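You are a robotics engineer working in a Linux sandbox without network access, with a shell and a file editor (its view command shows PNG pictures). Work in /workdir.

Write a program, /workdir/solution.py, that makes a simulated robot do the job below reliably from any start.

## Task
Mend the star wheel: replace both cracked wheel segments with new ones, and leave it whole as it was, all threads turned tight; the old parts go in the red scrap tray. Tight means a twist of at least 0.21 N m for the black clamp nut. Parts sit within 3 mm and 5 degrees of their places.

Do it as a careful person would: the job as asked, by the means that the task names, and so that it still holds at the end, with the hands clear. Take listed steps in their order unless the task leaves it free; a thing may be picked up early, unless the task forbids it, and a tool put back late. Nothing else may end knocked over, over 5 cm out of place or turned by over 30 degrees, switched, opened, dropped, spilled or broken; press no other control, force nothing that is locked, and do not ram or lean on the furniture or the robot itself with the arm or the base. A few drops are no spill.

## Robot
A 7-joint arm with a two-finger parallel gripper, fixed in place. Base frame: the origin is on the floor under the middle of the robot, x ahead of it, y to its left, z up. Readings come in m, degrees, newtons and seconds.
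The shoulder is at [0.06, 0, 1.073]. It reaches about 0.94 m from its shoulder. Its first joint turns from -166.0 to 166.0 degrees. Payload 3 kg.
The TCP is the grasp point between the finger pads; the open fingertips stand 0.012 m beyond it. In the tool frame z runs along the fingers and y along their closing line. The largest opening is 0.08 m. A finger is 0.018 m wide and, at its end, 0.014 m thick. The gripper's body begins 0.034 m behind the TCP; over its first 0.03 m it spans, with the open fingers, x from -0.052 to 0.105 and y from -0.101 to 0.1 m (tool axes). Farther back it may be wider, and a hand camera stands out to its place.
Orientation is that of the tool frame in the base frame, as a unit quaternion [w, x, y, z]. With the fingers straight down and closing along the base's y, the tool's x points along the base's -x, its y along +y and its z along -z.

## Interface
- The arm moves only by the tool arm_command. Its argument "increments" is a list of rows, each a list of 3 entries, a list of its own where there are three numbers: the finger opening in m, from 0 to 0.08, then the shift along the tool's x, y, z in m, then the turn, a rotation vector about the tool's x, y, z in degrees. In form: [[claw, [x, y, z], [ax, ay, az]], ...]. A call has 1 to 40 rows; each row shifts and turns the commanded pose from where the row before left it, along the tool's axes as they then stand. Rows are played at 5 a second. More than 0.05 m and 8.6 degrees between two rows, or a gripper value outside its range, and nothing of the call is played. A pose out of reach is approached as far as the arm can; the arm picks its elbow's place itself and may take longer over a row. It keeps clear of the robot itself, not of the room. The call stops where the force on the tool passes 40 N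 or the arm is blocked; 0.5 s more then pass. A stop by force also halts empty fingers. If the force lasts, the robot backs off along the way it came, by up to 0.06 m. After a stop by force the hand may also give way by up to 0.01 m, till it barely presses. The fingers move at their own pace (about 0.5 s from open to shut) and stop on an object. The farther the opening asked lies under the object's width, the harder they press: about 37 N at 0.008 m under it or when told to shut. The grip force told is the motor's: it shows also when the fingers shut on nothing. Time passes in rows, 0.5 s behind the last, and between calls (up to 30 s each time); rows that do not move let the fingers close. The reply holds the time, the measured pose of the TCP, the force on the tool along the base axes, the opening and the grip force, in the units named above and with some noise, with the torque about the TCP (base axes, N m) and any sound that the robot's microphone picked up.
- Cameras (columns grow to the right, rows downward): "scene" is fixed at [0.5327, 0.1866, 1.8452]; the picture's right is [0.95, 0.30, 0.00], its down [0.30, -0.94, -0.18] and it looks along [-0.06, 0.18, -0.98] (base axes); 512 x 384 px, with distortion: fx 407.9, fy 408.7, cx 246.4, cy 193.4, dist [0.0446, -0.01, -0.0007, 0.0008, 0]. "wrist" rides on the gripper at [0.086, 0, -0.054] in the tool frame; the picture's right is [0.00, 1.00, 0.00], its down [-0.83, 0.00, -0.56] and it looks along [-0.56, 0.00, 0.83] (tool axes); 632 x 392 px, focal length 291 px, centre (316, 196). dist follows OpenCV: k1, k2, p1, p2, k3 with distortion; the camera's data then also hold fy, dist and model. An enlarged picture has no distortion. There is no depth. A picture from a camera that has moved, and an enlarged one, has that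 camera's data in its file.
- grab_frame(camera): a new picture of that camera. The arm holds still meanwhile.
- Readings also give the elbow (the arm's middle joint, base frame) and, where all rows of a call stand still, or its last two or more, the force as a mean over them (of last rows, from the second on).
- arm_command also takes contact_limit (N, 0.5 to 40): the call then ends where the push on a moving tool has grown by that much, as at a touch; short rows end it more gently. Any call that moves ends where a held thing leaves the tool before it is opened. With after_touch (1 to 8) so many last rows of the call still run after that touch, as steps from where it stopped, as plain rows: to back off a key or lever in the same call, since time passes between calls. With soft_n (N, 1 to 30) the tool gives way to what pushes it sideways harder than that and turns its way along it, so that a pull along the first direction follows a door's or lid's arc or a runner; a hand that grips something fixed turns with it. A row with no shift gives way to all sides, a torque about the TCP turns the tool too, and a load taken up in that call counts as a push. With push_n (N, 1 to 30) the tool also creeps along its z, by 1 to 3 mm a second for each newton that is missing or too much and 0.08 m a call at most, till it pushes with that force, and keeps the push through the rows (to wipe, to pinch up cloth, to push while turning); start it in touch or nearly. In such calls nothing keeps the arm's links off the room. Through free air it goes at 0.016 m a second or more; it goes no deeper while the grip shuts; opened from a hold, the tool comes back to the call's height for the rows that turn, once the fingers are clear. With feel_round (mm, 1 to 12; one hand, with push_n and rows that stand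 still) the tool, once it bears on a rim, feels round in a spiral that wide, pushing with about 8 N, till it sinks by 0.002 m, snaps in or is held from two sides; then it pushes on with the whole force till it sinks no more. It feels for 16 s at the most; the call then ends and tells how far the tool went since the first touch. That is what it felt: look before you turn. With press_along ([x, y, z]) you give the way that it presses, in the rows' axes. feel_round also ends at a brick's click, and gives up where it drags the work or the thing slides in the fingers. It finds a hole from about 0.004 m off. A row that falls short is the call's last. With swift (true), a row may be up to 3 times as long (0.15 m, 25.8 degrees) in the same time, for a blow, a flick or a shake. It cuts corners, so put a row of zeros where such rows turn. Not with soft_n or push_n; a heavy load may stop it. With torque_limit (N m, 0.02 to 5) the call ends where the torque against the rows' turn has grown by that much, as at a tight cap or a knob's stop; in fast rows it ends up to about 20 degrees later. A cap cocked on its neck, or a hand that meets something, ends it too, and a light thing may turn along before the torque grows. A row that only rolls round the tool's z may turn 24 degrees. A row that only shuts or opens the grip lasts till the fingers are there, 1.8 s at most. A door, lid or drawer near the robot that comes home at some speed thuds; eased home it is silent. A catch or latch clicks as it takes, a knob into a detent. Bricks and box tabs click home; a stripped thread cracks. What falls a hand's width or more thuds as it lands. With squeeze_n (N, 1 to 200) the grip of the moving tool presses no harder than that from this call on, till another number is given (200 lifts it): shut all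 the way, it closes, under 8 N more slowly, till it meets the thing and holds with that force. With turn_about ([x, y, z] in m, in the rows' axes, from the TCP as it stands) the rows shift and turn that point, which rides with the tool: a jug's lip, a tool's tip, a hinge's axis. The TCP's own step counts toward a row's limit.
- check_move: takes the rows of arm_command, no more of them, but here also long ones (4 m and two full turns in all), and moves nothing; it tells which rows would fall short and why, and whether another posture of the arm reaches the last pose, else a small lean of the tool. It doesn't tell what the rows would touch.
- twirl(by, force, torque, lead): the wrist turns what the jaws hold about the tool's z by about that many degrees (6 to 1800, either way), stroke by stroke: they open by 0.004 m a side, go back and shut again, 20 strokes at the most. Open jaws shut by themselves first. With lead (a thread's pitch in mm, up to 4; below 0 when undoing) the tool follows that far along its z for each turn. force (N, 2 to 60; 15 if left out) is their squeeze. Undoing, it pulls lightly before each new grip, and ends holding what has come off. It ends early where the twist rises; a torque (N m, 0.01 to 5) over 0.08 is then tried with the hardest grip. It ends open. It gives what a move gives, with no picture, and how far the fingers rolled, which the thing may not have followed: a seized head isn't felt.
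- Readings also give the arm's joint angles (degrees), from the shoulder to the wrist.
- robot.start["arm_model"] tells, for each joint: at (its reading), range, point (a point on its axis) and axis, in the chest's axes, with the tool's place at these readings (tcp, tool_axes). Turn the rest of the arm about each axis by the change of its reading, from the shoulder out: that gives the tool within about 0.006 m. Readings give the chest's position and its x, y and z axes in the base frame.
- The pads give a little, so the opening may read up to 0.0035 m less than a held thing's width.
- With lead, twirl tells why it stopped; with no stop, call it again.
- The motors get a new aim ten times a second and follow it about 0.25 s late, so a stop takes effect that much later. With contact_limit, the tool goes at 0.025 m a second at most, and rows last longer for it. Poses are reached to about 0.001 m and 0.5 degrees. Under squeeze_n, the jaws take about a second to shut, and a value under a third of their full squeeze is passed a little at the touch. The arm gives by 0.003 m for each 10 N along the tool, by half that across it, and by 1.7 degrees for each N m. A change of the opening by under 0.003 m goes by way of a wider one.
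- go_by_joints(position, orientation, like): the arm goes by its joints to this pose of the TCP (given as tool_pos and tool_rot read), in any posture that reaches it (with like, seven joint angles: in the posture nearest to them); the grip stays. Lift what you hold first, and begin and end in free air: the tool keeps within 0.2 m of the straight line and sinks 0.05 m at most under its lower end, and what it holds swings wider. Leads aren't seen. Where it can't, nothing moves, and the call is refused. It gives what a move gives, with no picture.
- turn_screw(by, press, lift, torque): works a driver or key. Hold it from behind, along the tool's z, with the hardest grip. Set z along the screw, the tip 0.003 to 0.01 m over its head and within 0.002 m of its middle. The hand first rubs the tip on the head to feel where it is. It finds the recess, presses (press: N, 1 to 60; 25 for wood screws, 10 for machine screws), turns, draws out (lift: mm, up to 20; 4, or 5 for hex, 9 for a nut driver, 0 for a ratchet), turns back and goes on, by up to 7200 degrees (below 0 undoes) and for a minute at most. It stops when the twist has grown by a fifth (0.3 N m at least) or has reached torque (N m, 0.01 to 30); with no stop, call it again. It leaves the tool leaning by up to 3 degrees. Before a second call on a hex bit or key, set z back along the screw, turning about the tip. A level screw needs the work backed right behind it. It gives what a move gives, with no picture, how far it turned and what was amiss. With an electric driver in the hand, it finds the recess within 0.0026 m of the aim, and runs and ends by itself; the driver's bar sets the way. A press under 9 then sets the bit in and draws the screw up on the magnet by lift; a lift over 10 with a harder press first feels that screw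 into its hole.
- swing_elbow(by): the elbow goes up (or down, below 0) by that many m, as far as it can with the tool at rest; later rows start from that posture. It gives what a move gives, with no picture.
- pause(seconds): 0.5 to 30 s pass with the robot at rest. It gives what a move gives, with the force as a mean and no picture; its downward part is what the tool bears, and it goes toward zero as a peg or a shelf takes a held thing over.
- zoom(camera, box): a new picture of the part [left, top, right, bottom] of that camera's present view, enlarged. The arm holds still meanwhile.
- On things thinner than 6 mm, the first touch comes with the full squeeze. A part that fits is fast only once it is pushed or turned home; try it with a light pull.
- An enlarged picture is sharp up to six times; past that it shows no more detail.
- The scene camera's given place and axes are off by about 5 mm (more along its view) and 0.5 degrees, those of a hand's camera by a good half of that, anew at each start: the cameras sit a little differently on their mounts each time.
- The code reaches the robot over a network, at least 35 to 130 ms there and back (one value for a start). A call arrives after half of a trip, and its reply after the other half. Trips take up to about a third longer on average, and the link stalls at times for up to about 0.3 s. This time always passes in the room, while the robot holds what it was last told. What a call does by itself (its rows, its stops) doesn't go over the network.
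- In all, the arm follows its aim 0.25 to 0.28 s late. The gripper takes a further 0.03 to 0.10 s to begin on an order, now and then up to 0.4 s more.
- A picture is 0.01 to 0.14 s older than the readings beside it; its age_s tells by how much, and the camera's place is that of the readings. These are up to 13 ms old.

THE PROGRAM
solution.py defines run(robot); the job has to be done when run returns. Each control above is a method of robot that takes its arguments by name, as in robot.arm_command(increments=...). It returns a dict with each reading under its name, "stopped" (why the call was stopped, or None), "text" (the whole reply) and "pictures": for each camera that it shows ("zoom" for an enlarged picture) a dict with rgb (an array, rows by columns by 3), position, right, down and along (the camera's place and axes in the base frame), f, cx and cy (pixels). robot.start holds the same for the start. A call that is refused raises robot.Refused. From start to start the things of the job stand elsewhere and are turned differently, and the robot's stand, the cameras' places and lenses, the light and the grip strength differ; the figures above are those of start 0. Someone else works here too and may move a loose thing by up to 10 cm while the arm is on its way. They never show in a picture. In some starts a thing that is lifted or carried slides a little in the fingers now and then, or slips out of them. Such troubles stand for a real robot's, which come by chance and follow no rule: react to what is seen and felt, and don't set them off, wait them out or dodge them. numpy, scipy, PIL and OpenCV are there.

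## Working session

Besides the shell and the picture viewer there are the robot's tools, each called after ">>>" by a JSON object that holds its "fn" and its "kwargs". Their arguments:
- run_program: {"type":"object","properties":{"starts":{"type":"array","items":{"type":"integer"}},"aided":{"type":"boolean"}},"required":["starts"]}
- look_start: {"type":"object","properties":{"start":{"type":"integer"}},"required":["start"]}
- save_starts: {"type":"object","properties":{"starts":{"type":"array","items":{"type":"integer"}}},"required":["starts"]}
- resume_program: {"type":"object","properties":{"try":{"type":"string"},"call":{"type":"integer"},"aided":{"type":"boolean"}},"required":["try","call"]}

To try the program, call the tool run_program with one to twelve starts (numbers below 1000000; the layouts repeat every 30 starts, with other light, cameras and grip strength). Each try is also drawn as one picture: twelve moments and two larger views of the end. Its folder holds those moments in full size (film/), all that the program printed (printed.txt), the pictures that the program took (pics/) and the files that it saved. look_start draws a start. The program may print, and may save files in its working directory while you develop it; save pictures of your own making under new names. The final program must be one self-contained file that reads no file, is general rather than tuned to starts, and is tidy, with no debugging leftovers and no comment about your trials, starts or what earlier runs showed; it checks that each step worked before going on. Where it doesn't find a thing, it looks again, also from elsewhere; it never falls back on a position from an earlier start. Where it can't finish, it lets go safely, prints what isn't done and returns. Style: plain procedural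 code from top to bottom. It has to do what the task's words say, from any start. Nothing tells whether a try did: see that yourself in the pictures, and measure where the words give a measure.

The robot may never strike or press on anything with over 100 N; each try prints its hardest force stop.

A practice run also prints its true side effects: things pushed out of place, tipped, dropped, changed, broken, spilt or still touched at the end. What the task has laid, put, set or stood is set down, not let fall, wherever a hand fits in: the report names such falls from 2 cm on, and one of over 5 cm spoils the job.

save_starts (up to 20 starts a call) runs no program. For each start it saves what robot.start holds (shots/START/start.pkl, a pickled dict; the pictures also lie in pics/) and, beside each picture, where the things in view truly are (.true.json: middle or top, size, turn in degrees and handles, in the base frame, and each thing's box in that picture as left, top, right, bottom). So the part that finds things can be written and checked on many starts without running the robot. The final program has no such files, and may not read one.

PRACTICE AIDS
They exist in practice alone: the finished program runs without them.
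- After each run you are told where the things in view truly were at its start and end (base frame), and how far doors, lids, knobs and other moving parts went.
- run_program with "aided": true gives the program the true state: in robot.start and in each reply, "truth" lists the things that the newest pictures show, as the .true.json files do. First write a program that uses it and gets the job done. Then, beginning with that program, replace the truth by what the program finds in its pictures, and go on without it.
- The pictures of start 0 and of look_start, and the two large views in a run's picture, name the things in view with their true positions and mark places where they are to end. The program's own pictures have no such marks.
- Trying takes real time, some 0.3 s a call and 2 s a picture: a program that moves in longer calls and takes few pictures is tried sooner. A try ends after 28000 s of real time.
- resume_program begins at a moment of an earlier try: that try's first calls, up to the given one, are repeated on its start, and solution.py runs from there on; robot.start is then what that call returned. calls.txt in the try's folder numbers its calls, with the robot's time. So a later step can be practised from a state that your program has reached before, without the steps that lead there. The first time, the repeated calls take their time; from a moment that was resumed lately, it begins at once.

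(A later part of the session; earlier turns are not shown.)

```bash
cd /workdir && cat src/c_vision.py src/d_survey.py
```

```text
# ---------------------------------------------------------------- seeing

def camera_pose(picture):
    pose = shift(*picture["position"])
    axes = np.column_stack([picture["right"], picture["down"], picture["along"]])
    pose[:3, :3] = Rotation.from_matrix(axes).as_matrix()
    return pose


def make_view(picture, on_hand):
    return SimpleNamespace(
        rgb=np.asarray(picture["rgb"], np.float32),
        focal=np.array([picture["f"], picture.get("fy", picture["f"])]),
        centre=np.array([picture["cx"], picture["cy"]]) - 0.5,
        dist=picture.get("dist", [0] * 5), fixed=camera_pose(picture),
        hand=tool() if on_hand else None, opening=arm.reading["width"])


def look(camera="wrist"):
    return make_view(arm.robot.grab_frame(camera=camera)["pictures"][camera], camera == "wrist")


def eye(view):
    return view.fixed if view.hand is None else view.hand @ arm.mount


def pixels(view, points):
    """Where points given in the camera's frame fall in its picture."""
    k1, k2, p1, p2, k3 = view.dist
    x, y = np.moveaxis(points[..., :2] / np.maximum(points[..., 2:], 0.002), -1, 0)
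    r2 = np.minimum(x * x + y * y, 2.0)
    gain = 1 + r2 * (k1 + r2 * (k2 + r2 * k3))
    return view.centre + view.focal * np.stack([x * gain + 2 * p1 * x * y + p2 * (r2 + 2 * x * x),
                                                y * gain + 2 * p2 * x * y + p1 * (r2 + 2 * y * y)], -1)


def project(view, points):
    return pixels(view, apply(inv(eye(view)), points))


def sample(image, spots, outside=0.0):
    return map_coordinates(image, [spots[..., 1], spots[..., 0]], order=1, cval=outside)


def uncovered(view, things):
    """1 for the pixels that neither the fingers nor these things cover, else 0."""
    bodies = [apply(thing.pose, solid.points) for thing in things for solid in SOLIDS[thing.kind]]
    if view.hand is not None:
        bodies += [apply(view.hand, finger) for finger in fingers(view.opening)]
    free = np.ones(view.rgb.shape[:2], np.float32)
    for body in bodies:
        local = apply(inv(eye(view)), body)
        local = local[local[:, 2] > 0.01]
        if len(local) > 2:
            cv2.fillConvexPoly(free, cv2.convexHull(pixels(view, local).round().astype(np.int32)), 0)
    return cv2.erode(free, np.ones((7, 7)))


def is_blue(rgb):
    return rgb[..., 2] - rgb[..., 0] > 0.33 * (rgb[..., 2] + rgb[..., 0] + 10)


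def is_red(rgb):
    return rgb[..., 0] - rgb[..., 1] > 0.3 * (rgb[..., 0] + rgb[..., 1] + 10)


def is_black(rgb):
    return rgb.max(-1) < 0.55 * np.percentile(rgb.max(-1), 70)


def is_dark_spot(rgb):
    return rgb[..., 0] < 0.8 * cv2.medianBlur(rgb[..., 0].astype(np.uint8), 31)


# For each kind: the face that its colour fills, that colour, and the turns worth trying.
PATTERNS = {
    "segment": (segment_face, is_blue, range(0, 360, 6)),
    "plate": (hole_face, is_dark_spot, range(0, 120, 4)),
    "nut": (disc(0.016), is_black, [0]),
    "tray": (square(0.1125), is_red, range(0, 90, 5)),
}


def votes(views, colour, points, things=()):
    """From 1 where the views show this colour at the points to -1 where they don't; 0 if hidden."""
    total = seen = 0
    for view in views:
        spots, free = project(view, points), uncovered(view, things)
        total = total + sample(np.where(colour(view.rgb), free, -free), spots)
        seen = seen + sample(free, spots)
    return total / np.maximum(seen, 1)


def grid(half_x, half_y, cell):
    xs, ys = (cell * np.arange(-round(half / cell), round(half / cell) + 1) for half in (half_x, half_y))
    return np.stack(np.meshgrid(xs, ys, [0.0], indexing="ij"), -1)[:, :, 0]


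def match(chart, inside, around):
    """How well a pattern fits at each cell: coloured inside and not coloured around."""
    means = [cv2.filter2D(chart.astype(np.float32), -1, (mask / mask.sum()).astype(np.float32),
                          borderType=cv2.BORDER_CONSTANT) for mask in (inside, around)]
    return np.minimum(means[0], -means[1])


def candidates(kind, views, level, things):
    """Rough poses of the things of a kind that lie flat at this height, the likeliest first."""
    face, colour, yaws = PATTERNS[kind]
    cell = 0.005 if kind == "tray" else 0.0025
    floor = at_height(world.wheel, level)
    cells = grid(0.45, 0.7, cell) + [0.1, 0, 0]
    body = OUTLINES[kind]
    height = body.high if kind == "plate" else (body.low + body.high) / 2
    chart = votes(views, colour, apply(raised(floor, height), cells), things)
    patch = grid(*[0.18 if kind == "tray" else 0.12] * 2, cell)
    scores = []
    for yaw in yaws:
        depth = face(apply(MIDDLES[kind] @ turn("z", -yaw), patch)[..., :2])
        scores.append(match(chart, depth < -0.001, abs(depth - 0.011) < 0.006))
    best, turns = np.max(scores, 0), np.argmax(scores, 0)
    poses = []
    while best.max() > 0.2 and len(poses) < 8:
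        peak = np.unravel_index(best.argmax(), best.shape)
        poses.append(floor @ shift(*cells[peak]) @ turn("z", yaws[turns[peak]]) @ inv(MIDDLES[kind]))
        best[norm(cells - cells[peak], axis=-1) < 0.025] = 0
    return poses


def contrast(kind, rgb):
    """A grey picture in which this kind of thing is bright, and the least step that counts."""
    if kind == "nut":
        image, least = -np.log(rgb.max(-1) + 15), 0.1
    elif kind == "plate":
        image, least = rgb[..., 0], 5
    elif kind == "tray":
        image, least = rgb[..., 0] - rgb[..., 1], 15
    else:
        image, least = rgb[..., 2] - rgb[..., 0], 15
    return cv2.GaussianBlur(image, (0, 0), 0.8), least


def find_edges(kind, view, to_camera, free, span):
    """Look across the thing's expected outline, span pixels each way, for its real edge.

    Gives the outline's points, their edge pixels, the edges' normals, and how many were in sight.
    """
    body, camera = OUTLINES[kind], inv(to_camera)[:3, 3]
    facing = ((camera[:2] - body.outline) * body.normals).sum(1) > 0
    bore = norm(body.outline, axis=1) < 0.008
    points = np.c_[body.outline, np.where(facing & ~bore & (kind != "plate"), body.low, body.high)]
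    normals = np.c_[body.normals, np.zeros(len(points))]
    spots = pixels(view, apply(to_camera, points))
    tangent = pixels(view, apply(to_camera, points + 0.0005 * np.cross([0, 0, 1], normals))) - spots
    across = tangent[:, ::-1] * [1, -1] / np.maximum(norm(tangent, axis=1, keepdims=True), 1e-9)
    beside = points + 0.0015 * normals
    across *= np.sign(((pixels(view, apply(to_camera, beside)) - spots) * across).sum(1))[:, None]

    sight = (camera - beside) / norm(camera - beside, axis=1, keepdims=True)
    rays = beside + np.arange(0.002, 0.08, 0.003)[:, None, None] * sight
    in_sight = sample(free, spots) > 0.9
    for solid in SOLIDS["plate"][1:] if kind == "plate" else [body]:
        in_sight &= bore | (solid_distance(solid, rays).min(0) > 0)

    image, least = contrast(kind, view.rgb)
    offsets = np.arange(-span - 1.5, span + 1.6, 0.5)
    probes = spots[:, None] + offsets[:, None] * across[:, None]
    profile = sample(image, probes, np.nan)
    steps = np.nan_to_num(profile[:, :-4] - profile[:, 4:]) * (sample(free, probes[:, 2:-2]) > 0.9)
    either_way = norm(body.outline, axis=1) > 0.06 if kind == "plate" else bore
    steps[either_way] = abs(steps[either_way])
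    peak = steps.argmax(1)
    found = in_sight & (steps.max(1) > least) & (peak > 0) & (peak < steps.shape[1] - 1)
    before, top, after = (steps[found, peak[found] + k] for k in (-1, 0, 1))
    offset = offsets[peak[found] + 2] + 0.25 * (before - after) / np.minimum(before - 2 * top + after, -1e-6)
    return points[found], spots[found] + offset[:, None] * across[found], across[found], in_sight.sum()


def fit_outline(kind, views, to_camera, leeway, spans, things=()):
    """Fit the numbers that to_camera(numbers, view) takes, so that the outline meets its edges.

    Gives the numbers, the share of the outline in sight that met an edge, and that many points.
    """
    leeway = np.array(leeway)
    numbers = np.zeros(len(leeway))
    masks = [uncovered(view, things) for view in views]
    for span in spans:
        edges = [find_edges(kind, view, to_camera(numbers, view), free, span)
                 for view, free in zip(views, masks)]

        def misses(trial):
            return np.concatenate([((pixels(view, apply(to_camera(trial, view), points)) - spots) * across).sum(1)
                                   for view, (points, spots, across, _) in zip(views, edges)])

        numbers = least_squares(lambda trial: np.r_[misses(trial), 0.3 * trial / leeway], numbers,
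                                loss="cauchy", f_scale=max(0.4, span / 6), x_scale=leeway).x
    met = (abs(misses(numbers)) < (4.0 if kind == "tray" else 1.2)).sum()
    return numbers, met / max(1, sum(edge[3] for edge in edges)), met


def is_sure(kind, share, count):
    return share > 0.55 and count > 0.2 * len(OUTLINES[kind].outline)


def refine(kind, views, pose, things):
    """The exact pose of a thing that lies flat near this pose, and its support: 0 if not there."""
    pivot = MIDDLES[kind]

    def moved(numbers):
        return pose @ pivot @ twist([*numbers[:2], 0, 0, 0, numbers[2]]) @ inv(pivot)

    numbers, share, count = fit_outline(kind, views, lambda numbers, view: inv(eye(view)) @ moved(numbers),
                                        [0.01, 0.01, 0.1], (10, 6, 3, 2), things)
    dbg("refine", kind, round(share, 2), count, numbers)
    return moved(numbers), share * count * is_sure(kind, share, count)


def detect(kind, views, things):
    """The poses of the things of a kind on the bench, other than these things."""
    fits = [refine(kind, views, pose, things) for pose in candidates(kind, views, bench_height(), things)]
    poses = []
    for pose, support in sorted(fits, key=lambda fit: -fit[1]):
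        apart = 0.025 if kind == "nut" else 0.055
        if support and all(norm(middle(kind, pose) - middle(kind, other)) > apart for other in poses):
            poses.append(pose)
    return poses


def check_in_hand(part):
    """Look how the held part sits between the fingers now. False if that can't be made out."""
    view = look()
    alike = [thing for thing in others(part) if thing.kind == part.kind]
    leeway = [0.004, 0.0005, 0.004] + ([0.002, 0.03, 0.002] if part.kind == "nut" else [0.02, 0.1, 0.05])
    for spans in ((6, 3, 2), (24, 16, 10, 6, 3, 2)):
        numbers, share, count = fit_outline(
            part.kind, [view], lambda numbers, _: inv(arm.mount) @ twist(numbers) @ part.in_hand,
            leeway, spans, alike)
        dbg("in hand", part.kind, round(share, 2), count, numbers[:3] * 1000, np.degrees(numbers[3:]))
        if is_sure(part.kind, share, count):
            part.in_hand = twist(numbers) @ part.in_hand
            return True
    return False


# ---------------------------------------------------------------- finding the work

def spot_wheel(views):
    """The rough place of the blue ring with its grey middle, or None."""
    cells = grid(0.65, 0.95, 0.006) + [0.4, 0, 0]
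    radius = norm(grid(0.17, 0.17, 0.006), axis=-1)
    ring, around = abs(radius - 0.093) < 0.012, (radius < 0.072) | (abs(radius - 0.146) < 0.012)
    best, place = 0.3, None
    for height in np.arange(0.6, 1.0, 0.01):
        scores = [match(votes([view], is_blue, cells + [0, 0, height]), ring, around) for view in views]
        score = np.maximum(scores, 0).sum(0)
        if score.max() > best:
            best, place = score.max(), cells[np.unravel_index(score.argmax(), score.shape)] + [0, 0, height]
    return None if place is None else shift(*place - [0, 0, SEGMENT_THICKNESS])


def ring_points(wheel, radii, angles, height):
    radii, angles = np.meshgrid(radii, np.radians(angles))
    return apply(wheel, np.stack([radii * np.cos(angles), radii * np.sin(angles), 0 * radii + height], -1))


def approach_wheel():
    """Bring the hand over the wheel, looking from other places if it is hidden."""
    start = arm.aim
    for swing in (0, 30, -30, 60, -60):
        if swing:
            move(shift(*SHOULDER) @ turn("z", swing) @ shift(*-SHOULDER) @ start)
        wheel = spot_wheel([look("scene"), look()])
        if wheel is None:
            continue
        move(shift(*wheel[:2, 3], start[2, 3]) @ turn("z", azimuth(wheel)) @ shift(-0.1) @ DOWN)
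        views = [look("scene"), look()]
        wheel = spot_wheel(views)
        if wheel is None:
            continue
        angles = np.arange(360)
        teeth = votes(views[1:], is_blue, ring_points(wheel, [0.12], angles, SEGMENT_THICKNESS))[:, 0]
        wheel = wheel @ turn("z", np.degrees(np.angle(-teeth @ np.exp(12j * np.radians(angles)))) / 12)

        def moved(numbers):
            return wheel @ twist([*numbers[:3], 0, 0, numbers[3]])

        numbers, share, count = fit_outline(
            "wheel", views[1:], lambda numbers, view: inv(eye(view)) @ moved(numbers),
            [0.01, 0.01, 0.02, 0.1], (12, 8, 5, 3))
        if is_sure("wheel", share, count):
            return moved(numbers)
    raise RuntimeError("the wheel was not found")


def measure_wheel():
    """Look at the wheel from all sides; that fixes both it and the hand camera's mount."""
    wheel = approach_wheel()
    over = shift(*wheel[:3, 3]) @ turn("z", azimuth(wheel))
    views = []
    for yaw, roll, height in ((-85, 0, 0.15), (0, 25, 0.15), (0, -25, 0.15), (0, 0, 0.24),
                              (90, 0, 0.15), (175, 0, 0.15)):
        goal = over @ turn("z", yaw) @ turn("x", roll) @ shift(-0.02, 0, height) @ DOWN
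        if play([(0.08, pose) for pose in line(arm.aim, goal) + [goal] * 2]):
            views.append(look())

    def to_camera(numbers, view):
        return inv(eye(view) @ twist(numbers[4:])) @ wheel @ twist([*numbers[:3], 0, 0, numbers[3]])

    numbers, share, _ = fit_outline("wheel", views, to_camera,
                                    [0.01] * 3 + [0.05] + [0.004] * 3 + [0.006] * 3, (16, 10, 6, 3, 2))
    if len(views) < 4 or share < 0.6:
        raise RuntimeError("the wheel could not be measured")
    arm.mount = arm.mount @ twist(numbers[4:])
    wheel = wheel @ twist([*numbers[:3], 0, 0, numbers[3]])

    def seam_darkness(yaw):
        points = ring_points(wheel, np.arange(0.085, 0.125, 0.002), yaw + 45 + np.array(SLOT_ANGLES), SEGMENT_THICKNESS)
        return sum(np.nanmean(sample(cv2.morphologyEx(view.rgb[..., 2], cv2.MORPH_BLACKHAT, np.ones((7, 7))),
                                     project(view, points), np.nan)) for view in views)

    def nut_darkness(yaw):
        return votes(views, is_black, ring_points(wheel, [0.036, 0.052], yaw + np.array(STUD_ANGLES), 0.04)).mean()

    seams = max((0, 30, 60), key=seam_darkness)
    world.wheel = wheel @ turn("z", max(seams + np.array(SLOT_ANGLES), key=nut_darkness))
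    return views


def slot_pose(angle):
    return world.wheel @ turn("z", angle)


def plate_seat():
    return raised(world.wheel, SEGMENT_THICKNESS)


def nut_seat(angle):
    return world.wheel @ turn("z", angle) @ shift(STUD_CIRCLE, 0, SEGMENT_THICKNESS + PLATE_THICKNESS)


def is_cracked(views, pose):
    """Whether the segment at this pose bears the red dot of a cracked one."""
    points = ring_points(pose, np.arange(0.085, 0.128, 0.002), np.arange(-40, 41), SEGMENT_THICKNESS)
    return (votes(views, is_red, points[segment_face(apply(inv(pose), points)[..., :2]) < -0.002]) > 0.3).sum() > 12


def find_leaflet(views):
    """The pose of the lower edge of the pale sheet that leans back behind the wheel."""
    slope = np.array([LEAFLET_DEPTH, 0, LEAFLET_HEIGHT]) / np.hypot(LEAFLET_DEPTH, LEAFLET_HEIGHT)
    foot = [(y, 0.0, 0, 1) for y in np.linspace(-0.2, 0.2, 21)]
    sides = [(side * LEAFLET_WIDTH / 2, up, -side, 0) for side in (-1, 1) for up in np.linspace(0.02, 0.2, 7)]
    y, up, inward_y, inward_up = np.array(foot + sides).T
    border = np.outer(y, [0, 1, 0]) + np.outer(up, slope)
    inward = np.outer(inward_y, [0, 1, 0]) + np.outer(inward_up, slope)
    warmths = [cv2.dilate(cv2.GaussianBlur((view.rgb[..., 0] + 10) / (view.rgb[..., 2] + 10), (0, 0), 1.5), None)
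               for view in views]
    masks = [uncovered(view, [thing for thing in world.things if thing.kind != "leaflet"]) for view in views]

    def scores(poses, width):
        total = 0
        for view, warmth, free in zip(views, warmths, masks):
            inner, outer = (project(view, np.array([apply(pose, border + side * width * inward) for pose in poses]))
                            for side in (1, -1))
            step = np.clip(sample(warmth, inner) - sample(warmth, outer), -0.08, 0.08)
            total = total + (step * sample(free, inner) * sample(free, outer)).mean(1)
        return total

    pose = world.wheel @ shift(0.25, 0, BENCH)
    for spread, yaws, width in ((grid(0.18, 0.3, 0.012), range(-24, 25, 4), 0.012),
                                (grid(0.02, 0.02, 0.004), range(-5, 6), 0.005)):
        turns = [turn("z", yaw) for yaw in yaws]
        poses = [pose @ shift(*offset) @ swing for offset in spread.reshape(-1, 3) for swing in turns]
        marks = scores(poses, width)
        pose = poses[marks.argmax()]
    dbg("leaflet", marks.max())
    return pose if marks.max() > 0.03 else None


# Places over the bench to look from: away from the robot, to the left, and the camera's heading.
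VIEWPOINTS = [(-0.13, 0.3, 0), (-0.13, 0, 0), (-0.13, -0.3, 0), (0.08, 0, 90), (0.1, 0.25, -90),
              (0, 0.3, 90), (0.08, 0, -90), (0.05, 0.3, 180), (0.05, 0, 180), (0, -0.3, -90),
              (0.05, -0.3, 180), (-0.13, 0.5, 0), (-0.1, -0.2, 90), (-0.1, 0.2, -90)]


def viewpoints():
    hands = [world.wheel @ shift(x, y, BENCH + 0.33) @ turn("z", yaw) @ DOWN for x, y, yaw in VIEWPOINTS]
    return [hand for hand in hands if in_reach(hand)]


def look_from(hand):
    if not travel(hand):
        raise RuntimeError("the arm was stopped on its way")
    return look()


def survey_bench():
    """Find the leaflet, the tray and the two new segments."""
    views, leaflet, spares = [], None, []
    for hand in viewpoints():
        views.append(look_from(hand))
        if len(views) < 3:
            continue
        if leaflet is None:
            leaflet = find_leaflet(views)
            if leaflet is not None:
                add_thing("leaflet", leaflet)
        if world.tray is None:
            for pose in detect("tray", views, world.things)[:1]:
                world.tray = add_thing("tray", pose)
        spares = [pose for pose in detect("segment", views, world.things) if not is_cracked(views, pose)]
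        if leaflet is not None and world.tray and len(spares) >= 2:
            break
    if not world.tray or len(spares) < 2:
        raise RuntimeError("the tray and two new segments were not all found")
    return [add_thing("segment", pose, name="new segment") for pose in spares[:2]]


def find_again(thing):
    """Search the bench for a thing that is not where it was, starting near that place."""
    print(f"Looking for the {thing.name}.")
    last = middle(thing.kind, thing.pose)
    views = []
    for hand in sorted(viewpoints(), key=lambda hand: norm((hand @ shift(-0.05))[:2, 3] - last[:2])):
        views = views[-2:] + [look_from(hand)]
        poses = detect(thing.kind, views, others(thing))
        if poses:
            thing.pose = min(poses, key=lambda pose: norm(middle(thing.kind, pose) - last))
            thing.place = "bench"
            return
    raise RuntimeError(f"the {thing.name} was not found again")


def confirm(thing):
    """Look from here whether the thing lies where it should, and note its exact pose."""
    pose, support = refine(thing.kind, [look()], thing.pose, others(thing))
    if support:
        thing.pose = pose
    return bool(support)
```

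```bash
cd /workdir && cat src/e_handling.py src/f_job.py; cat dev/build.py dev/load.py
```

```text
# ---------------------------------------------------------------- picking up and setting down

HOVER = 0.075


def list_grasps(holds, spins, plain_spins):
    """Hand poses in a part's frame, upright ones first; only plain ones are fit for assembly."""
    grasps = []
    for tilt in (0, 10, -10, 20, -20, 30, -30, 40, -40):
        height = 0.003 + 0.012 * np.cos(np.radians(tilt)) + 0.009 * abs(np.sin(np.radians(tilt)))
        for pose, width, slack, plain in holds:
            for spin in spins:
                grasps.append(SimpleNamespace(
                    pose=pose @ turn("z", spin) @ shift(z=height) @ DOWN @ turn("y", tilt), width=width,
                    opening=width + slack + 0.0001 * abs(tilt), plain=plain and not tilt and spin in plain_spins))
    return grasps


ACROSS = shift(0.0828) @ turn("z", 90)
GRASPS = {
    "segment": list_grasps(
        [(turn("z", angle) @ ACROSS, 0.050, 0.008, True) for angle in (0, 30, -30)]
        + [(turn("z", angle) @ shift(0.120), 0.0315, 0.010, False) for angle in (15, -15)]
        + [(turn("z", side * 45) @ shift(0.120, -side * 0.008), 0.0155, 0.012, False) for side in (1, -1)],
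        (0, 180), (0, 180)),
    "plate": list_grasps([(shift(z=0.030), 0.018, 0.020, True)], range(0, 360, 30), STUD_ANGLES),
    "nut": list_grasps([(shift(z=0.003), 0.029, 0.014, True)], range(0, 360, 30), range(360)),
}


def backed(hand, by):
    return hand @ shift(z=-by)


def can_reach(part, pose, grasp):
    """Whether the open hand can come down to this grasp with the part at this pose."""
    hand = pose @ grasp.pose
    hands = [backed(hand, by) for by in (0, 0.02, 0.045, HOVER)] + [raised(backed(hand, HOVER), 0.05)]
    return (all(map(in_reach, hands))
            and hand_room(hands, grasp.opening, others(part), [make_thing(part.kind, pose)]) > 0)


def way_out(part, grasp):
    """The least sideways shift after which the part can be lifted straight up, or None."""
    things = others(part)
    hand = raised(part.pose @ grasp.pose, 0.004)

    def load_room(hands):
        return distance(load_points(part.kind, inv(grasp.pose), hands), things).min()

    def is_clear(hands, room):
        return all(map(in_reach, hands)) and load_room(hands) > room and hand_room(hands, grasp.width, things) > 0

    room = min(0.003, load_room([hand]) - 0.001)
    if part.place == "wheel" or is_clear([raised(hand, by) for by in np.arange(0, 0.13, 0.015)], room):
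        return shift()
    headings = range(0, 360, 15)
    for length in np.arange(0.01, 0.16, 0.01):
        steps = {heading: shift(*(turn("z", heading) @ shift(length))[:3, 3]) for heading in headings}
        headings = [heading for heading in headings if is_clear([steps[heading] @ hand], room)]
        for heading in headings:
            if is_clear([raised(steps[heading] @ hand, by) for by in np.arange(0.05, 0.13, 0.015)], 0.007):
                return steps[heading]
    return None


def choose_grasp(part, wanted, shunned):
    """A wanted grasp if one is free, else any that gets the part out, with its way out."""
    ranked = sorted(wanted, key=lambda grasp: wrist_turn(part.pose @ grasp.pose))
    for grasp in ranked + GRASPS[part.kind]:
        if not any(grasp is bad for bad in shunned) and can_reach(part, part.pose, grasp):
            aside = way_out(part, grasp)
            if aside is not None:
                return grasp, aside
    raise RuntimeError(f"the hand can't get at the {part.name}")


def is_holding():
    return arm.held is not None and abs(arm.reading["width"] - arm.held.grasp.width) < 0.006


def take_hold(part, grasp):
    part.grasp, part.in_hand, arm.held = grasp, inv(grasp.pose), part


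def let_go(part, place):
    part.pose, part.place, arm.held = tool() @ part.in_hand, place, None
    grip(part.grasp.opening)
    move(backed(arm.aim, 0.025), step=0.008)
    move(backed(arm.aim, HOVER - 0.025))


def pick_up(part, wanted):
    """Take the part in hand, by a wanted grasp where there is room for one."""
    shunned = []
    for _ in range(10):
        grasp, aside = choose_grasp(part, wanted, shunned)
        dbg("grasp", part.name, [g is grasp for g in GRASPS[part.kind]].index(True), aside[:2, 3], part.pose[:3, 3])
        grip(grasp.opening)
        planned = part.pose
        if not travel(backed(planned @ grasp.pose, HOVER)):
            continue
        if part.place != "wheel" and not confirm(part):
            find_again(part)
            continue
        if gap(planned @ grasp.pose, part.pose @ grasp.pose)[0] > 0.004:
            continue
        hand = part.pose @ grasp.pose
        move(backed(hand, 0.03))
        settle(backed(hand, 0.03))
        if move(hand, step=0.005, contact_limit=5):
            grip(0.0)
            take_hold(part, grasp)
            if is_holding():
                if move(raised(hand, 0.004), step=0.002, contact_limit=15) and norm(aside[:3, 3]):
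                    move(aside @ arm.aim, step=0.005, contact_limit=8)
                return move(raised(arm.aim, 0.035), step=0.005, contact_limit=15) and is_holding()
            arm.held = None
            grip(grasp.opening)
        elif part.place != "wheel":
            shunned.append(grasp)
        move(backed(hand, HOVER), step=0.02)
    raise RuntimeError(f"the {part.name} could not be gripped")


def carry_over(part, pose, height):
    """Carry the held part to this height over a pose and look how it sits in the hand."""
    if not travel(raised(pose @ inv(part.in_hand), height)) or not is_holding():
        return False
    return check_in_hand(part)


def set_down(part, pose, place):
    """Lower the held part until it rests at this pose, and let go."""
    hand = pose @ inv(part.in_hand)
    steps = line(arm.aim, raised(hand, 0.04)) + line(raised(hand, 0.04), raised(hand, 0.008), 0.005)
    steps += line(raised(hand, 0.008), raised(hand, -0.008), 0.002)
    touched = not play([(0.0, step) for step in steps], contact_limit=4)
    if touched and is_holding() and tool()[2, 3] - hand[2, 3] < 0.008:
        let_go(part, place)
        return True
    move(raised(hand, 0.07), step=0.02)
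    return False


def parking_poses(part):
    """Free places on the bench beside the wheel, roomy and near ones first."""
    size = {"nut": 0.015, "plate": 0.08, "segment": 0.06}[part.kind]
    cells = grid(0.18, 0.5, 0.015).reshape(-1, 3) + [0.015, 0, BENCH]
    cells = cells[cells[:, 0] - size > -0.18]
    points = apply(world.wheel, cells)
    room = np.minimum(distance(points + [0, 0, 0.01], others(part)), norm(cells[:, :2], axis=1) - 0.14) - size
    merit = np.minimum(room, 0.07) - 0.1 * norm(cells[:, :2], axis=1) - 0.2 * np.maximum(size - 0.12 - cells[:, 0], 0)
    if part.kind == "nut":
        merit -= 0.04 * (cells[:, 1] > 0)
    for index in np.argsort(-merit):
        if room[index] > 0.02 and 0.33 < norm(points[index, :2] - SHOULDER[:2]) < 0.76:
            poses = [world.wheel @ shift(*cells[index]) @ turn("z", yaw) @ inv(MIDDLES[part.kind])
                     for yaw in range(0, 360, 30)]
            yield from sorted(poses, key=lambda pose: wrist_turn(pose @ part.grasp.pose))


def park(part, wanted=None):
    """Set the held part on the bench, where one of the wanted grasps can take it up again."""
    wanted = wanted or [grasp for grasp in GRASPS[part.kind] if grasp.plain]
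    refused = []
    for pose in parking_poses(part):
        spot = middle(part.kind, pose)
        if (any(norm(spot - bad) < 0.06 for bad in refused) or not can_reach(part, pose, part.grasp)
                or distance(body_points(part.kind, pose), others(part)).min() < 0.02
                or not any(can_reach(part, pose, grasp) for grasp in wanted)):
            continue
        carry_over(part, pose, 0.07)
        if not is_holding():
            return False
        if set_down(part, pose, "bench"):
            if not confirm(part):
                find_again(part)
            return True
        refused.append(spot)
        if len(refused) > 3 or not is_holding():
            return False
    raise RuntimeError(f"there is no free place for the {part.name}")


def recover(part):
    """Go and find a part that has left the fingers."""
    print(f"The {part.name} slipped out.")
    arm.held = None
    part.pose = shift(*middle(part.kind, part.pose)[:2], bench_height()) @ inv(MIDDLES[part.kind])
    move(raised(arm.aim, 0.06), step=0.02)
    grip(0.08)
    find_again(part)


def bring(part, deliver, wanted=None):
    """Pick a part up and deliver it. Take a new grip or find it again as often as needed."""
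    wanted = wanted or [grasp for grasp in GRASPS[part.kind] if grasp.plain]
    for _ in range(8):
        in_hand = is_holding() or pick_up(part, wanted)
        if in_hand and any(part.grasp is grasp for grasp in wanted) and deliver(part):
            return
        if is_holding():
            park(part, wanted)
        if arm.held and not is_holding():
            recover(part)
    raise RuntimeError(f"the {part.name} could not be brought to its place")


# ---------------------------------------------------------------- the nuts

NUT_OPENING = 0.04
THREAD_LENGTH = 0.0075


def nut_hand(angle):
    """The hand on a seated nut, midway in a stroke, with the knob beside the fingers."""
    return min((nut_seat(angle) @ turn("z", spin) @ GRASPS["nut"][0].pose for spin in (0, 180)), key=wrist_turn)


def roll_from(hand, pose):
    step = inv(hand) @ pose
    return np.degrees(np.arctan2(step[1, 0], step[0, 0]))


def new_grip(hand):
    """Steps that open the fingers, swing them round the nut to this pose and shut them."""
    here = hand @ turn("z", roll_from(hand, arm.aim))
    swing = [here] + line(here, hand, swing=24) + [hand]
    return [(arm.claw, here)] + [(NUT_OPENING, pose) for pose in swing] + [(0.0, hand)]


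def is_held_down(height):
    """Whether a light pull from this height has left the hand where it was."""
    return tool()[2, 3] - height < 0.0025 or arm.reading["contact_force"][2] < -3.5


def unscrew(nut, angle):
    """Undo a nut stroke by stroke until a light pull lifts it off its stud."""
    hand = nut_hand(angle)
    start = hand @ turn("z", STROKE)
    grip(NUT_OPENING)
    if not (travel(raised(start, 0.06)) and move(raised(start, 0.025)) and settle(raised(start, 0.025))
            and move(start, step=0.005, contact_limit=6)):
        raise RuntimeError("the fingers did not get round a nut")
    for stroke in range(50):
        start = hand @ turn("z", STROKE)
        if stroke < 24:
            hand = raised(hand, THREAD_PITCH * 2 * STROKE / 360)
        end = hand @ turn("z", -STROKE)
        if not play(new_grip(start) + [(0.0, pose) for pose in line(start, raised(end, 0.004), swing=24)]):
            break
        if not is_held_down(hand[2, 3]):
            take_hold(nut, GRASPS["nut"][0])
            if move(raised(arm.aim, 0.045), step=0.005, contact_limit=8) or not is_holding():
                return
            arm.held = None
    raise RuntimeError("a nut did not come off")


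def start_thread(nut, angle):
    """Set the held nut on its stud and turn it until the thread withstands a light pull."""
    pose = raised(nut_hand(angle) @ turn("z", -STROKE) @ inv(nut.grasp.pose), THREAD_LENGTH)
    for x, y in ((0, 0), (0, 0), (0.001, 0), (-0.001, 0)):
        carry_over(nut, pose, 0.05)
        slid, tipped = gap(nut.in_hand, inv(nut.grasp.pose))
        if not is_holding() or slid > 0.005 or tipped > 4:
            return False
        aim = shift(*pose[:3, :3] @ nut.grasp.pose[:3, :3] @ [x, y, 0]) @ pose
        hand = aim @ inv(nut.in_hand)
        move(raised(hand, 0.008), step=0.01)
        settle(raised(hand, 0.008))
        if not move(raised(hand, -0.005), step=0.001, contact_limit=4) and is_holding():
            aim = raised(aim, tool()[2, 3] - hand[2, 3] - 0.0015)
            dbg("touch", tool()[2, 3] - hand[2, 3])
            play([(0.0, aim @ turn("z", -roll) @ inv(nut.in_hand)) for roll in range(0, 2 * STROKE + 1, 8)])
            pressed, height = arm.aim, tool()[2, 3]
            move(at_height(pressed, height + 0.004))
            if is_holding() and is_held_down(height):
                move(at_height(pressed, height))
                nut.pose, nut.place, arm.held = nut_seat(angle), "wheel", None
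                grip(NUT_OPENING)
                return True
        move(raised(arm.aim, 0.055), step=0.01)
    return False


def turn_on(hand, by, swing, torque):
    """Take a new grip and turn the nut on. Gives the angle turned and whether the torque was met."""
    start = hand @ turn("z", -by / 2)
    arm.aim = tool()
    if not play(new_grip(start)):
        raise RuntimeError("the fingers met something beside a nut")
    play([(0.0, pose) for pose in line(start, hand @ turn("z", by / 2), swing=swing)], torque_limit=torque)
    if abs(arm.reading["width"] - GRASPS["nut"][0].width) > 0.006:
        raise RuntimeError("a nut is no longer on its stud")
    return roll_from(start, tool()), "torque" in (arm.reading["stopped"] or "")


def tighten(angle):
    """Run a started nut down and turn it tight, which two fresh grips in a row have to show."""
    turned, tight = 2 * STROKE, 0
    seated = False
    for _ in range(45):
        hand = raised(nut_hand(angle), max(0, THREAD_LENGTH - turned * THREAD_PITCH / 360))
        if seated:
            roll, seated = turn_on(hand, 60, 2.5, TIGHT)
            tight = tight + 1 if seated else 0
        else:
            roll, seated = turn_on(hand, 2 * STROKE, 12, 0.12)
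        turned += roll
        if tight == 2:
            break
    grip(NUT_OPENING)
    arm.aim = tool()
    move(raised(arm.aim, 0.06), step=0.02)
    dbg("turned", turned)
    if tight < 2 or turned * THREAD_PITCH / 360 < 0.8 * THREAD_LENGTH:
        raise RuntimeError("a nut did not go down tight on the plate")


# ---------------------------------------------------------------- segments and plate

def slot_grasps(segment, angle):
    """The grasps that fit at this place on the wheel: in the middle if the studs allow it."""
    for group in (GRASPS["segment"][:2], GRASPS["segment"][2:6]):
        fitting = [grasp for grasp in group if can_reach(segment, slot_pose(angle), grasp)]
        if fitting:
            return fitting
    raise RuntimeError("the hand can't get at a segment's place")


def tray_pose(segment):
    """The roomiest place for the held segment in one half of the tray."""
    def room(pose):
        hand = pose @ segment.grasp.pose
        if not (in_reach(hand) and in_reach(raised(hand, 0.1))):
            return -1
        return (min(distance(body_points("segment", pose), others(segment)).min(),
                    hand_room([hand], segment.grasp.opening, others(segment))) - 1e-5 * wrist_turn(hand))

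    return max((world.tray.pose @ turn("z", yaw) @ shift(offset - 0.085, 0, TRAY_FLOOR)
                for yaw in range(0, 360, 90) for offset in (0.049, 0.053, -0.049, -0.053)), key=room)


def put_in_tray(segment):
    for _ in range(3):
        carry_over(segment, tray_pose(segment), 0.1)
        if not is_holding():
            return False
        before = world.tray.pose
        scrap = [thing for thing in world.things if thing.place == "tray"]
        if not confirm(world.tray):
            find_again(world.tray)
        now = min((world.tray.pose @ turn("z", yaw) for yaw in range(0, 360, 90)), key=lambda pose: gap(before, pose)[1])
        world.tray.pose = now
        if gap(before, now)[0] > 0.01:
            for thing in scrap:
                thing.pose = now @ inv(before) @ thing.pose
        elif set_down(segment, tray_pose(segment), "tray"):
            return True
    return False


def put_in_place(part, pose, nudges):
    """Lower the held part over its pins or studs; where it catches, lift it and aim anew."""
    for nudge in nudges:
        seen = carry_over(part, pose, 0.05 + world.wheel[2, 3] - pose[2, 3])
        if not (seen and is_holding()):
            return False
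        hand = pose @ nudge @ inv(part.in_hand)
        move(raised(hand, 0.021), step=0.01)
        settle(raised(hand, 0.021))
        move(raised(hand, -0.005), step=0.002, contact_limit=8)
        dbg("seat", part.name, (inv(pose) @ tool() @ part.in_hand)[:3, 3] * 1000)
        if is_holding() and tool()[2, 3] - hand[2, 3] < 0.003:
            let_go(part, "wheel")
            part.pose = pose
            return confirm(part) and is_in_place(part.kind, part.pose, pose)
        move(raised(hand, 0.05), step=0.01)
    return False


def is_in_place(kind, found, pose):
    off, turned = gap(found @ MIDDLES[kind], pose @ MIDDLES[kind])
    return off < 0.002 and (turned < 2 or kind == "nut")


def fit_segment(segment, angle):
    nudges = [shift(x, y) for x, y in ((0.0007, 0), (0.0014, 0), (0.0012, 0.001), (0.0012, -0.001), (0.0022, 0))]
    bring(segment, lambda part: put_in_place(part, slot_pose(angle), nudges), slot_grasps(segment, angle))


def put_plate_on(plate):
    pose = min((plate_seat() @ turn("z", angle) for angle in STUD_ANGLES),
               key=lambda pose: wrist_turn(pose @ plate.grasp.pose))
    nudges = [shift(x, y) for x, y in ((0, 0), (0, 0), (0.001, 0), (-0.001, 0), (0, 0.001), (0, -0.001))]
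    return put_in_place(plate, pose, nudges + [turn("z", 1), turn("z", -1)])


# ---------------------------------------------------------------- the job

def inspect(old):
    """Look the finished wheel and the tray over."""
    over = shift(*world.wheel[:3, 3]) @ turn("z", azimuth(world.wheel))
    views = [look_from(over @ turn("z", yaw) @ shift(-0.02, 0, 0.17) @ DOWN) for yaw in (150, 40, -70)]
    on_wheel = [thing for thing in world.things if thing.place == "wheel"]
    for part in on_wheel:
        cover = [thing for thing in on_wheel if thing is not part and part.kind == "segment"]
        pose, support = refine(part.kind, views, part.pose, cover)
        if not (support and is_in_place(part.kind, pose, part.pose)):
            raise RuntimeError(f"the {part.name} does not show in its place")
    if any(is_cracked(views, slot_pose(angle)) for angle in SLOT_ANGLES):
        raise RuntimeError("a cracked segment is still on the wheel")
    view = look_from(min(viewpoints(), key=lambda hand: norm((hand @ shift(-0.1))[:2, 3] - world.tray.pose[:2, 3])))
    for segment in old:
        if votes([view], is_blue, ring_points(segment.pose, [0.08], np.arange(-35, 36, 5), SEGMENT_THICKNESS)).mean() < 0:
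            raise RuntimeError("a cracked segment does not show in the tray")


def mend(steps_left):
    views = measure_wheel()
    add_thing("stand", world.wheel, "fixed")
    segments = {angle: add_thing("segment", slot_pose(angle), "wheel") for angle in SLOT_ANGLES}
    plate = add_thing("plate", plate_seat(), "wheel")
    nuts = {angle: add_thing("nut", nut_seat(angle), "wheel") for angle in STUD_ANGLES}
    slots = [angle for angle in SLOT_ANGLES if is_cracked(views, slot_pose(angle))]
    if len(slots) != 2:
        raise RuntimeError(f"{len(slots)} segments look cracked instead of two")
    spares = survey_bench()
    steps_left.pop(0)

    for angle, nut in nuts.items():
        unscrew(nut, angle)
        bring(nut, park)
    bring(plate, park)
    steps_left.pop(0)

    old = [segments[angle] for angle in slots]
    for segment, angle in zip(old, slots):
        segment.name = "cracked segment"
        bring(segment, put_in_tray, slot_grasps(segment, angle))
    steps_left.pop(0)

    spares.sort(key=lambda spare: norm(middle("segment", spare.pose) - world.wheel[:3, 3]))
    slots.sort(key=lambda angle: -norm(middle("segment", slot_pose(angle)) - middle("segment", spares[1].pose)))
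    for spare, angle in zip(spares, slots):
        fit_segment(spare, angle)
    steps_left.pop(0)

    bring(plate, put_plate_on)
    for angle, nut in nuts.items():
        bring(nut, lambda part: start_thread(part, angle))
        tighten(angle)
    steps_left.pop(0)

    inspect(old)
    steps_left.pop(0)


def stand_down():
    """Set down whatever is in the hand, open it and lift it clear."""
    try:
        if is_holding():
            move(raised(arm.aim, 0.04), step=0.01, contact_limit=10)
            park(arm.held)
    except (RuntimeError, arm.robot.Refused):
        move(at_height(arm.aim, bench_height()), step=0.004, contact_limit=4)
    grip(min(0.08, arm.reading["width"] + 0.01))
    move(raised(arm.aim, 0.08), step=0.01, contact_limit=10)


def run(robot):
    arm.robot, arm.reading, arm.claw, arm.held = robot, robot.start, 0.08, None
    arm.aim = tool()
    arm.mount = inv(arm.aim) @ camera_pose(robot.start["pictures"]["wrist"])
    world.wheel, world.tray, world.things = None, None, []
    steps_left = ["find the parts", "take off the nuts and the plate", "put the cracked segments in the tray",
                  "fit the new segments", "put the plate back and tighten the nuts", "check the result"]
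    try:
        mend(steps_left)
        print("The wheel is mended, its nuts are tight and the cracked segments lie in the tray.")
    except (RuntimeError, robot.Refused) as trouble:
        print(f"Stopped because {trouble}. Not done: {'; '.join(steps_left)}.")
        stand_down()
import sys,glob,re
# build.py [clean] [x=extra.py] [replay=TRY:CALL]
a=sys.argv[1:]; s=''.join(open(f).read() for f in sorted(glob.glob('/workdir/src/[a-z]_*.py')))
if 'clean' in a:
    s=''.join(l for l in s.splitlines(True) if not l.lstrip().startswith('dbg(')).rstrip()+'\n'
else:
    for x in a:
        if x.startswith('x='): s+=open(x[2:]).read()
    rp=[x[7:].split(':') for x in a if x.startswith('replay=')]
    s+='\n_REPLAY=%r\n'%((f'/workdir/runs/{rp[0][0]}/rec.pkl',int(rp[0][1])) if rp else None,)+open('/workdir/dev/harness.py').read()
open('/workdir/solution.py','w').write(s)
import sys,pickle,json,time,glob
import numpy as np
exec(''.join(open(f).read() for f in sorted(glob.glob('/workdir/src/[a-z]_*.py'))))
np.set_printoptions(precision=3,suppress=True,linewidth=200)
def dbg(*a): print('#',*a,end=' ')
def yawof(T): return np.degrees(np.arctan2(T[1,0],T[0,0]))
def load_survey(s,run='016'):
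    d=pickle.load(open(f'/workdir/runs/{run}_start{s}/survey.pkl','rb')); rec=pickle.load(open(f'/workdir/runs/{run}_start{s}/rec.pkl','rb'))
    world.wheel=d['W']; arm.mount=d['mount']; world.things=[]; arm.held=None
    add_thing('stand',world.wheel,place='fixed')
    for a in SLOT_ANGLES: add_thing('segment',slot_pose(a),place='wheel')
    add_thing('plate',plate_seat(),place='wheel')
    for a in STUD_ANGLES: add_thing('nut',nut_seat(a),place='wheel')
    tr={}
    for _,_,r in rec:
        for t in r.get('truth',[]):
            if 'centre' in t: tr[t['name'],tuple(t['centre'])]=t
    return [SimpleNamespace(**v) for v in d['cal']],{k:SimpleNamespace(**v) for k,v in d['sweep']},list(tr.values())
def V(run,tag):
    out=[]
    for t,v in pickle.load(open(f'/workdir/runs/{run}/views.pkl','rb')):
        if t==tag:
            arm.reading=v; k=list(v['pictures'])[0]; out.append(make_view(v['pictures'][k],True))
    return out
def overlay(view,kind,pose,things=(),S=3,span=6,size=(640,480),box=None):
    tc=inv(eye(view))@pose; free=uncovered(view,things)
    P,m,n,c=find_edges(kind,view,tc,free,span)
    im=(view.rgb/255)**0.7*255*(0.75+0.25*free[...,None]); im=cv2.resize(im,None,fx=S,fy=S,interpolation=cv2.INTER_CUBIC).clip(0,255).astype(np.uint8)
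    q=(pixels(view,apply(tc,P))+0.5)*S
    for a,b in zip(q,(m+0.5)*S):
        cv2.circle(im,tuple(a.astype(int).tolist()),1,(255,255,0),-1); cv2.circle(im,tuple(b.astype(int).tolist()),1,(255,0,255),-1)
    if box is None:
        q=(project(view,body_points(kind,pose)))*S; lo=np.maximum(q.min(0)-30,0).astype(int); hi=(q.max(0)+30).astype(int)
    else: lo,hi=np.array(box[:2])*S,np.array(box[2:])*S
    im=im[lo[1]:hi[1],lo[0]:hi[0]]; k=min(size[0]/im.shape[1],size[1]/im.shape[0]); im=cv2.resize(im,None,fx=k,fy=k,interpolation=cv2.INTER_AREA)
    out=np.zeros((size[1],size[0],3),np.uint8); out[:im.shape[0],:im.shape[1]]=im[:size[1],:size[0]]; return out
def sheet(ims,c):
    while len(ims)%c: ims.append(ims[0]*0)
    cv2.imwrite('/workdir/dev/m.png',np.vstack([np.hstack(ims[k:k+c]) for k in range(0,len(ims),c)])[...,::-1])
```

```bash
cd /workdir && cat dev/harness.py; cat dev/t3.py; timeout 300 python3 dev/t3.py 2>&1 | tail -n 5 | cut -c1-1200; python3 dev/build.py
```

```text
# ======== development harness ========
import pickle as _pk, time as _time, os as _os, traceback as _tb
_LOG=open('log.txt','w'); _REC=[]; _print=print
_KEYS=('clock','tool_pos','tool_rot','contact_force','ft_torque','width','grip_force','joint angles','elbow','chest position','chest axes')
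def print(*a,**k):
    _print(*a,**k); _print('##',*a,file=_LOG,flush=True)
def dbg(*a):
    _print('#',*a,file=_LOG,flush=True)
np.set_printoptions(precision=4,suppress=True,linewidth=200)
class _Robot:
    def __init__(s,robot,replay):
        s.r=robot; s.Refused=robot.Refused; s.replay=replay; s.start=replay[0][2] if replay else robot.start; _REC.append(('start',{},s.start))
    def __getattr__(s,name):
        def call(**kw):
            n=len(_REC)
            if n<len(s.replay):
                assert s.replay[n][0]==name,(n,name,s.replay[n][0]); r=s.replay[n][2]
            else: r=getattr(s.r,name)(**kw)
            r=dict(r); r['pictures']=dict(r.get('pictures') or {}); _REC.append((name,kw,r))
            who='/'.join(f.name for f in _tb.extract_stack()[:-1] if f.name not in ('<module>','run','_run','play','call','_run_code','_run_module_as_main','run_path','_run_module_code'))
            opt={k:v for k,v in kw.items() if k!='increments'}
            if 'tool_pos' in r:
                extra=[l[:110] for l in r['text'].split('\n') if not l.split(':')[0] in _KEYS and not l.startswith('joints allow') and not l.startswith('mean force')]
                _print(n,who,len(kw.get('increments',[])),opt or '','t',r['clock'],r['tool_pos'],'F',r['contact_force'],'T',r['ft_torque'][2],'w',r['width'],round(r['grip_force']),extra or '',file=_LOG,flush=True)
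            else: _print(n,who,name,opt,r['text'][:80].replace('\n',' ') if name=='check_move' else '',file=_LOG,flush=True)
            return r
        return call
_run=run
def run(robot):
    replay=_pk.load(open(_REPLAY[0],'rb'))[:_REPLAY[1]+1] if _REPLAY else []
    try: _run(_Robot(robot,replay))
    finally: _pk.dump(_REC,open('rec.pkl','wb'))
exec(open('/workdir/dev/load.py').read())
def dbg(*a): print('#',*a)
cal,sw,tr=load_survey(9)
def V(run,tag):
    out=[]
    for t,v in pickle.load(open(f'/workdir/runs/{run}/views.pkl','rb')):
        if t==tag:
            arm.reading=v; k=list(v['pictures'])[0]; out.append(make_view(v['pictures'][k],True))
    return out
for kind,g,runs in (('nut',0,(('012_start9','nut_held'),('013_start9','nut_held'),('013_start9','nut_over'),('014_start9','nut_over'))),('plate',0,(('012_start9','plate_held'),)),('segment',0,(('013_start9','new_held'),('013_start9','over_slot'),('012_start9','seg_held')))):
  for run,tag in runs:
    for v in V(run,tag):
        if v.focal[0]>400: continue
        look=lambda: v
        for g in ((0,1) if kind=='segment' else (0,)):
            p=make_thing(kind,None); p.in_hand=inv(GRASPS[kind][g].pose); print(run,tag,g,end=' '); keep=world.things; world.things=[]
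            check_in_hand(p); world.things=keep
for kind,tag in (('nut','nut_parked'),('plate','plate_parked')):
    for v in V('012_start9',tag):
        def dbg(*a): print(a[2:4],end='')
        print(tag,v.hand[2,3],[(p[:2,3].round(4),round(yawof(p),1)) for p in detect(kind,[v],world.things)])
(np.float64(0.9), np.int64(45))(np.float64(0.92), np.int64(46))(np.float64(0.13), np.int64(4))(np.float64(0.2), np.int64(10))(np.float64(0.1), np.int64(5))(np.float64(0.16), np.int64(8))nut_parked 0.9303 [(array([0.591, 0.039]), np.float64(44.9)), (array([0.542, 0.089]), np.float64(45.0))]
(np.float64(0.88), np.int64(44))(np.float64(0.12), np.int64(6))(np.float64(0.13), np.int64(5))(np.float64(0.0), np.int64(0))(np.float64(0.14), np.int64(7))nut_parked 0.7992 [(array([ 0.64 , -0.011]), np.float64(57.4))]
(np.float64(0.98), np.int64(49))(np.float64(0.94), np.int64(47))(np.float64(0.96), np.int64(48))(np.float64(0.2), np.int64(10))(np.float64(0.12), np.int64(6))(np.float64(0.2), np.int64(10))(np.float64(0.12), np.int64(6))(np.float64(0.14), np.int64(7))nut_parked 0.9308 [(array([0.541, 0.089]), np.float64(44.9)), (array([ 0.639, -0.011]), np.float64(44.9)), (array([0.59 , 0.039]), np.float64(44.9))]
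(np.float64(0.18), np.int64(34))(np.float64(0.13), np.int64(13))(np.float64(0.17), np.int64(19))(np.float64(0.11), np.int64(13))(np.float64(0.09), np.int64(13))(np.float64(0.1), np.int64(15))(np.float64(0.39), np.int64(21))(np.float64(1.0), np.int64(253))plate_parked 0.8299 [(array([0.025, 0.663]), np.float64(44.6))]
(np.float64(1.0), np.int64(268))(np.float64(0.12), np.int64(32))(np.float64(0.23), np.int64(51))(np.float64(0.28), np.int64(56))(np.float64(0.09), np.int64(24))(np.float64(0.22), np.int64(35))(np.float64(0.17), np.int64(33))(np.float64(0.19), np.int64(29))plate_parked 0.9303 [(array([0.025, 0.663]), np.float64(44.7))]
```

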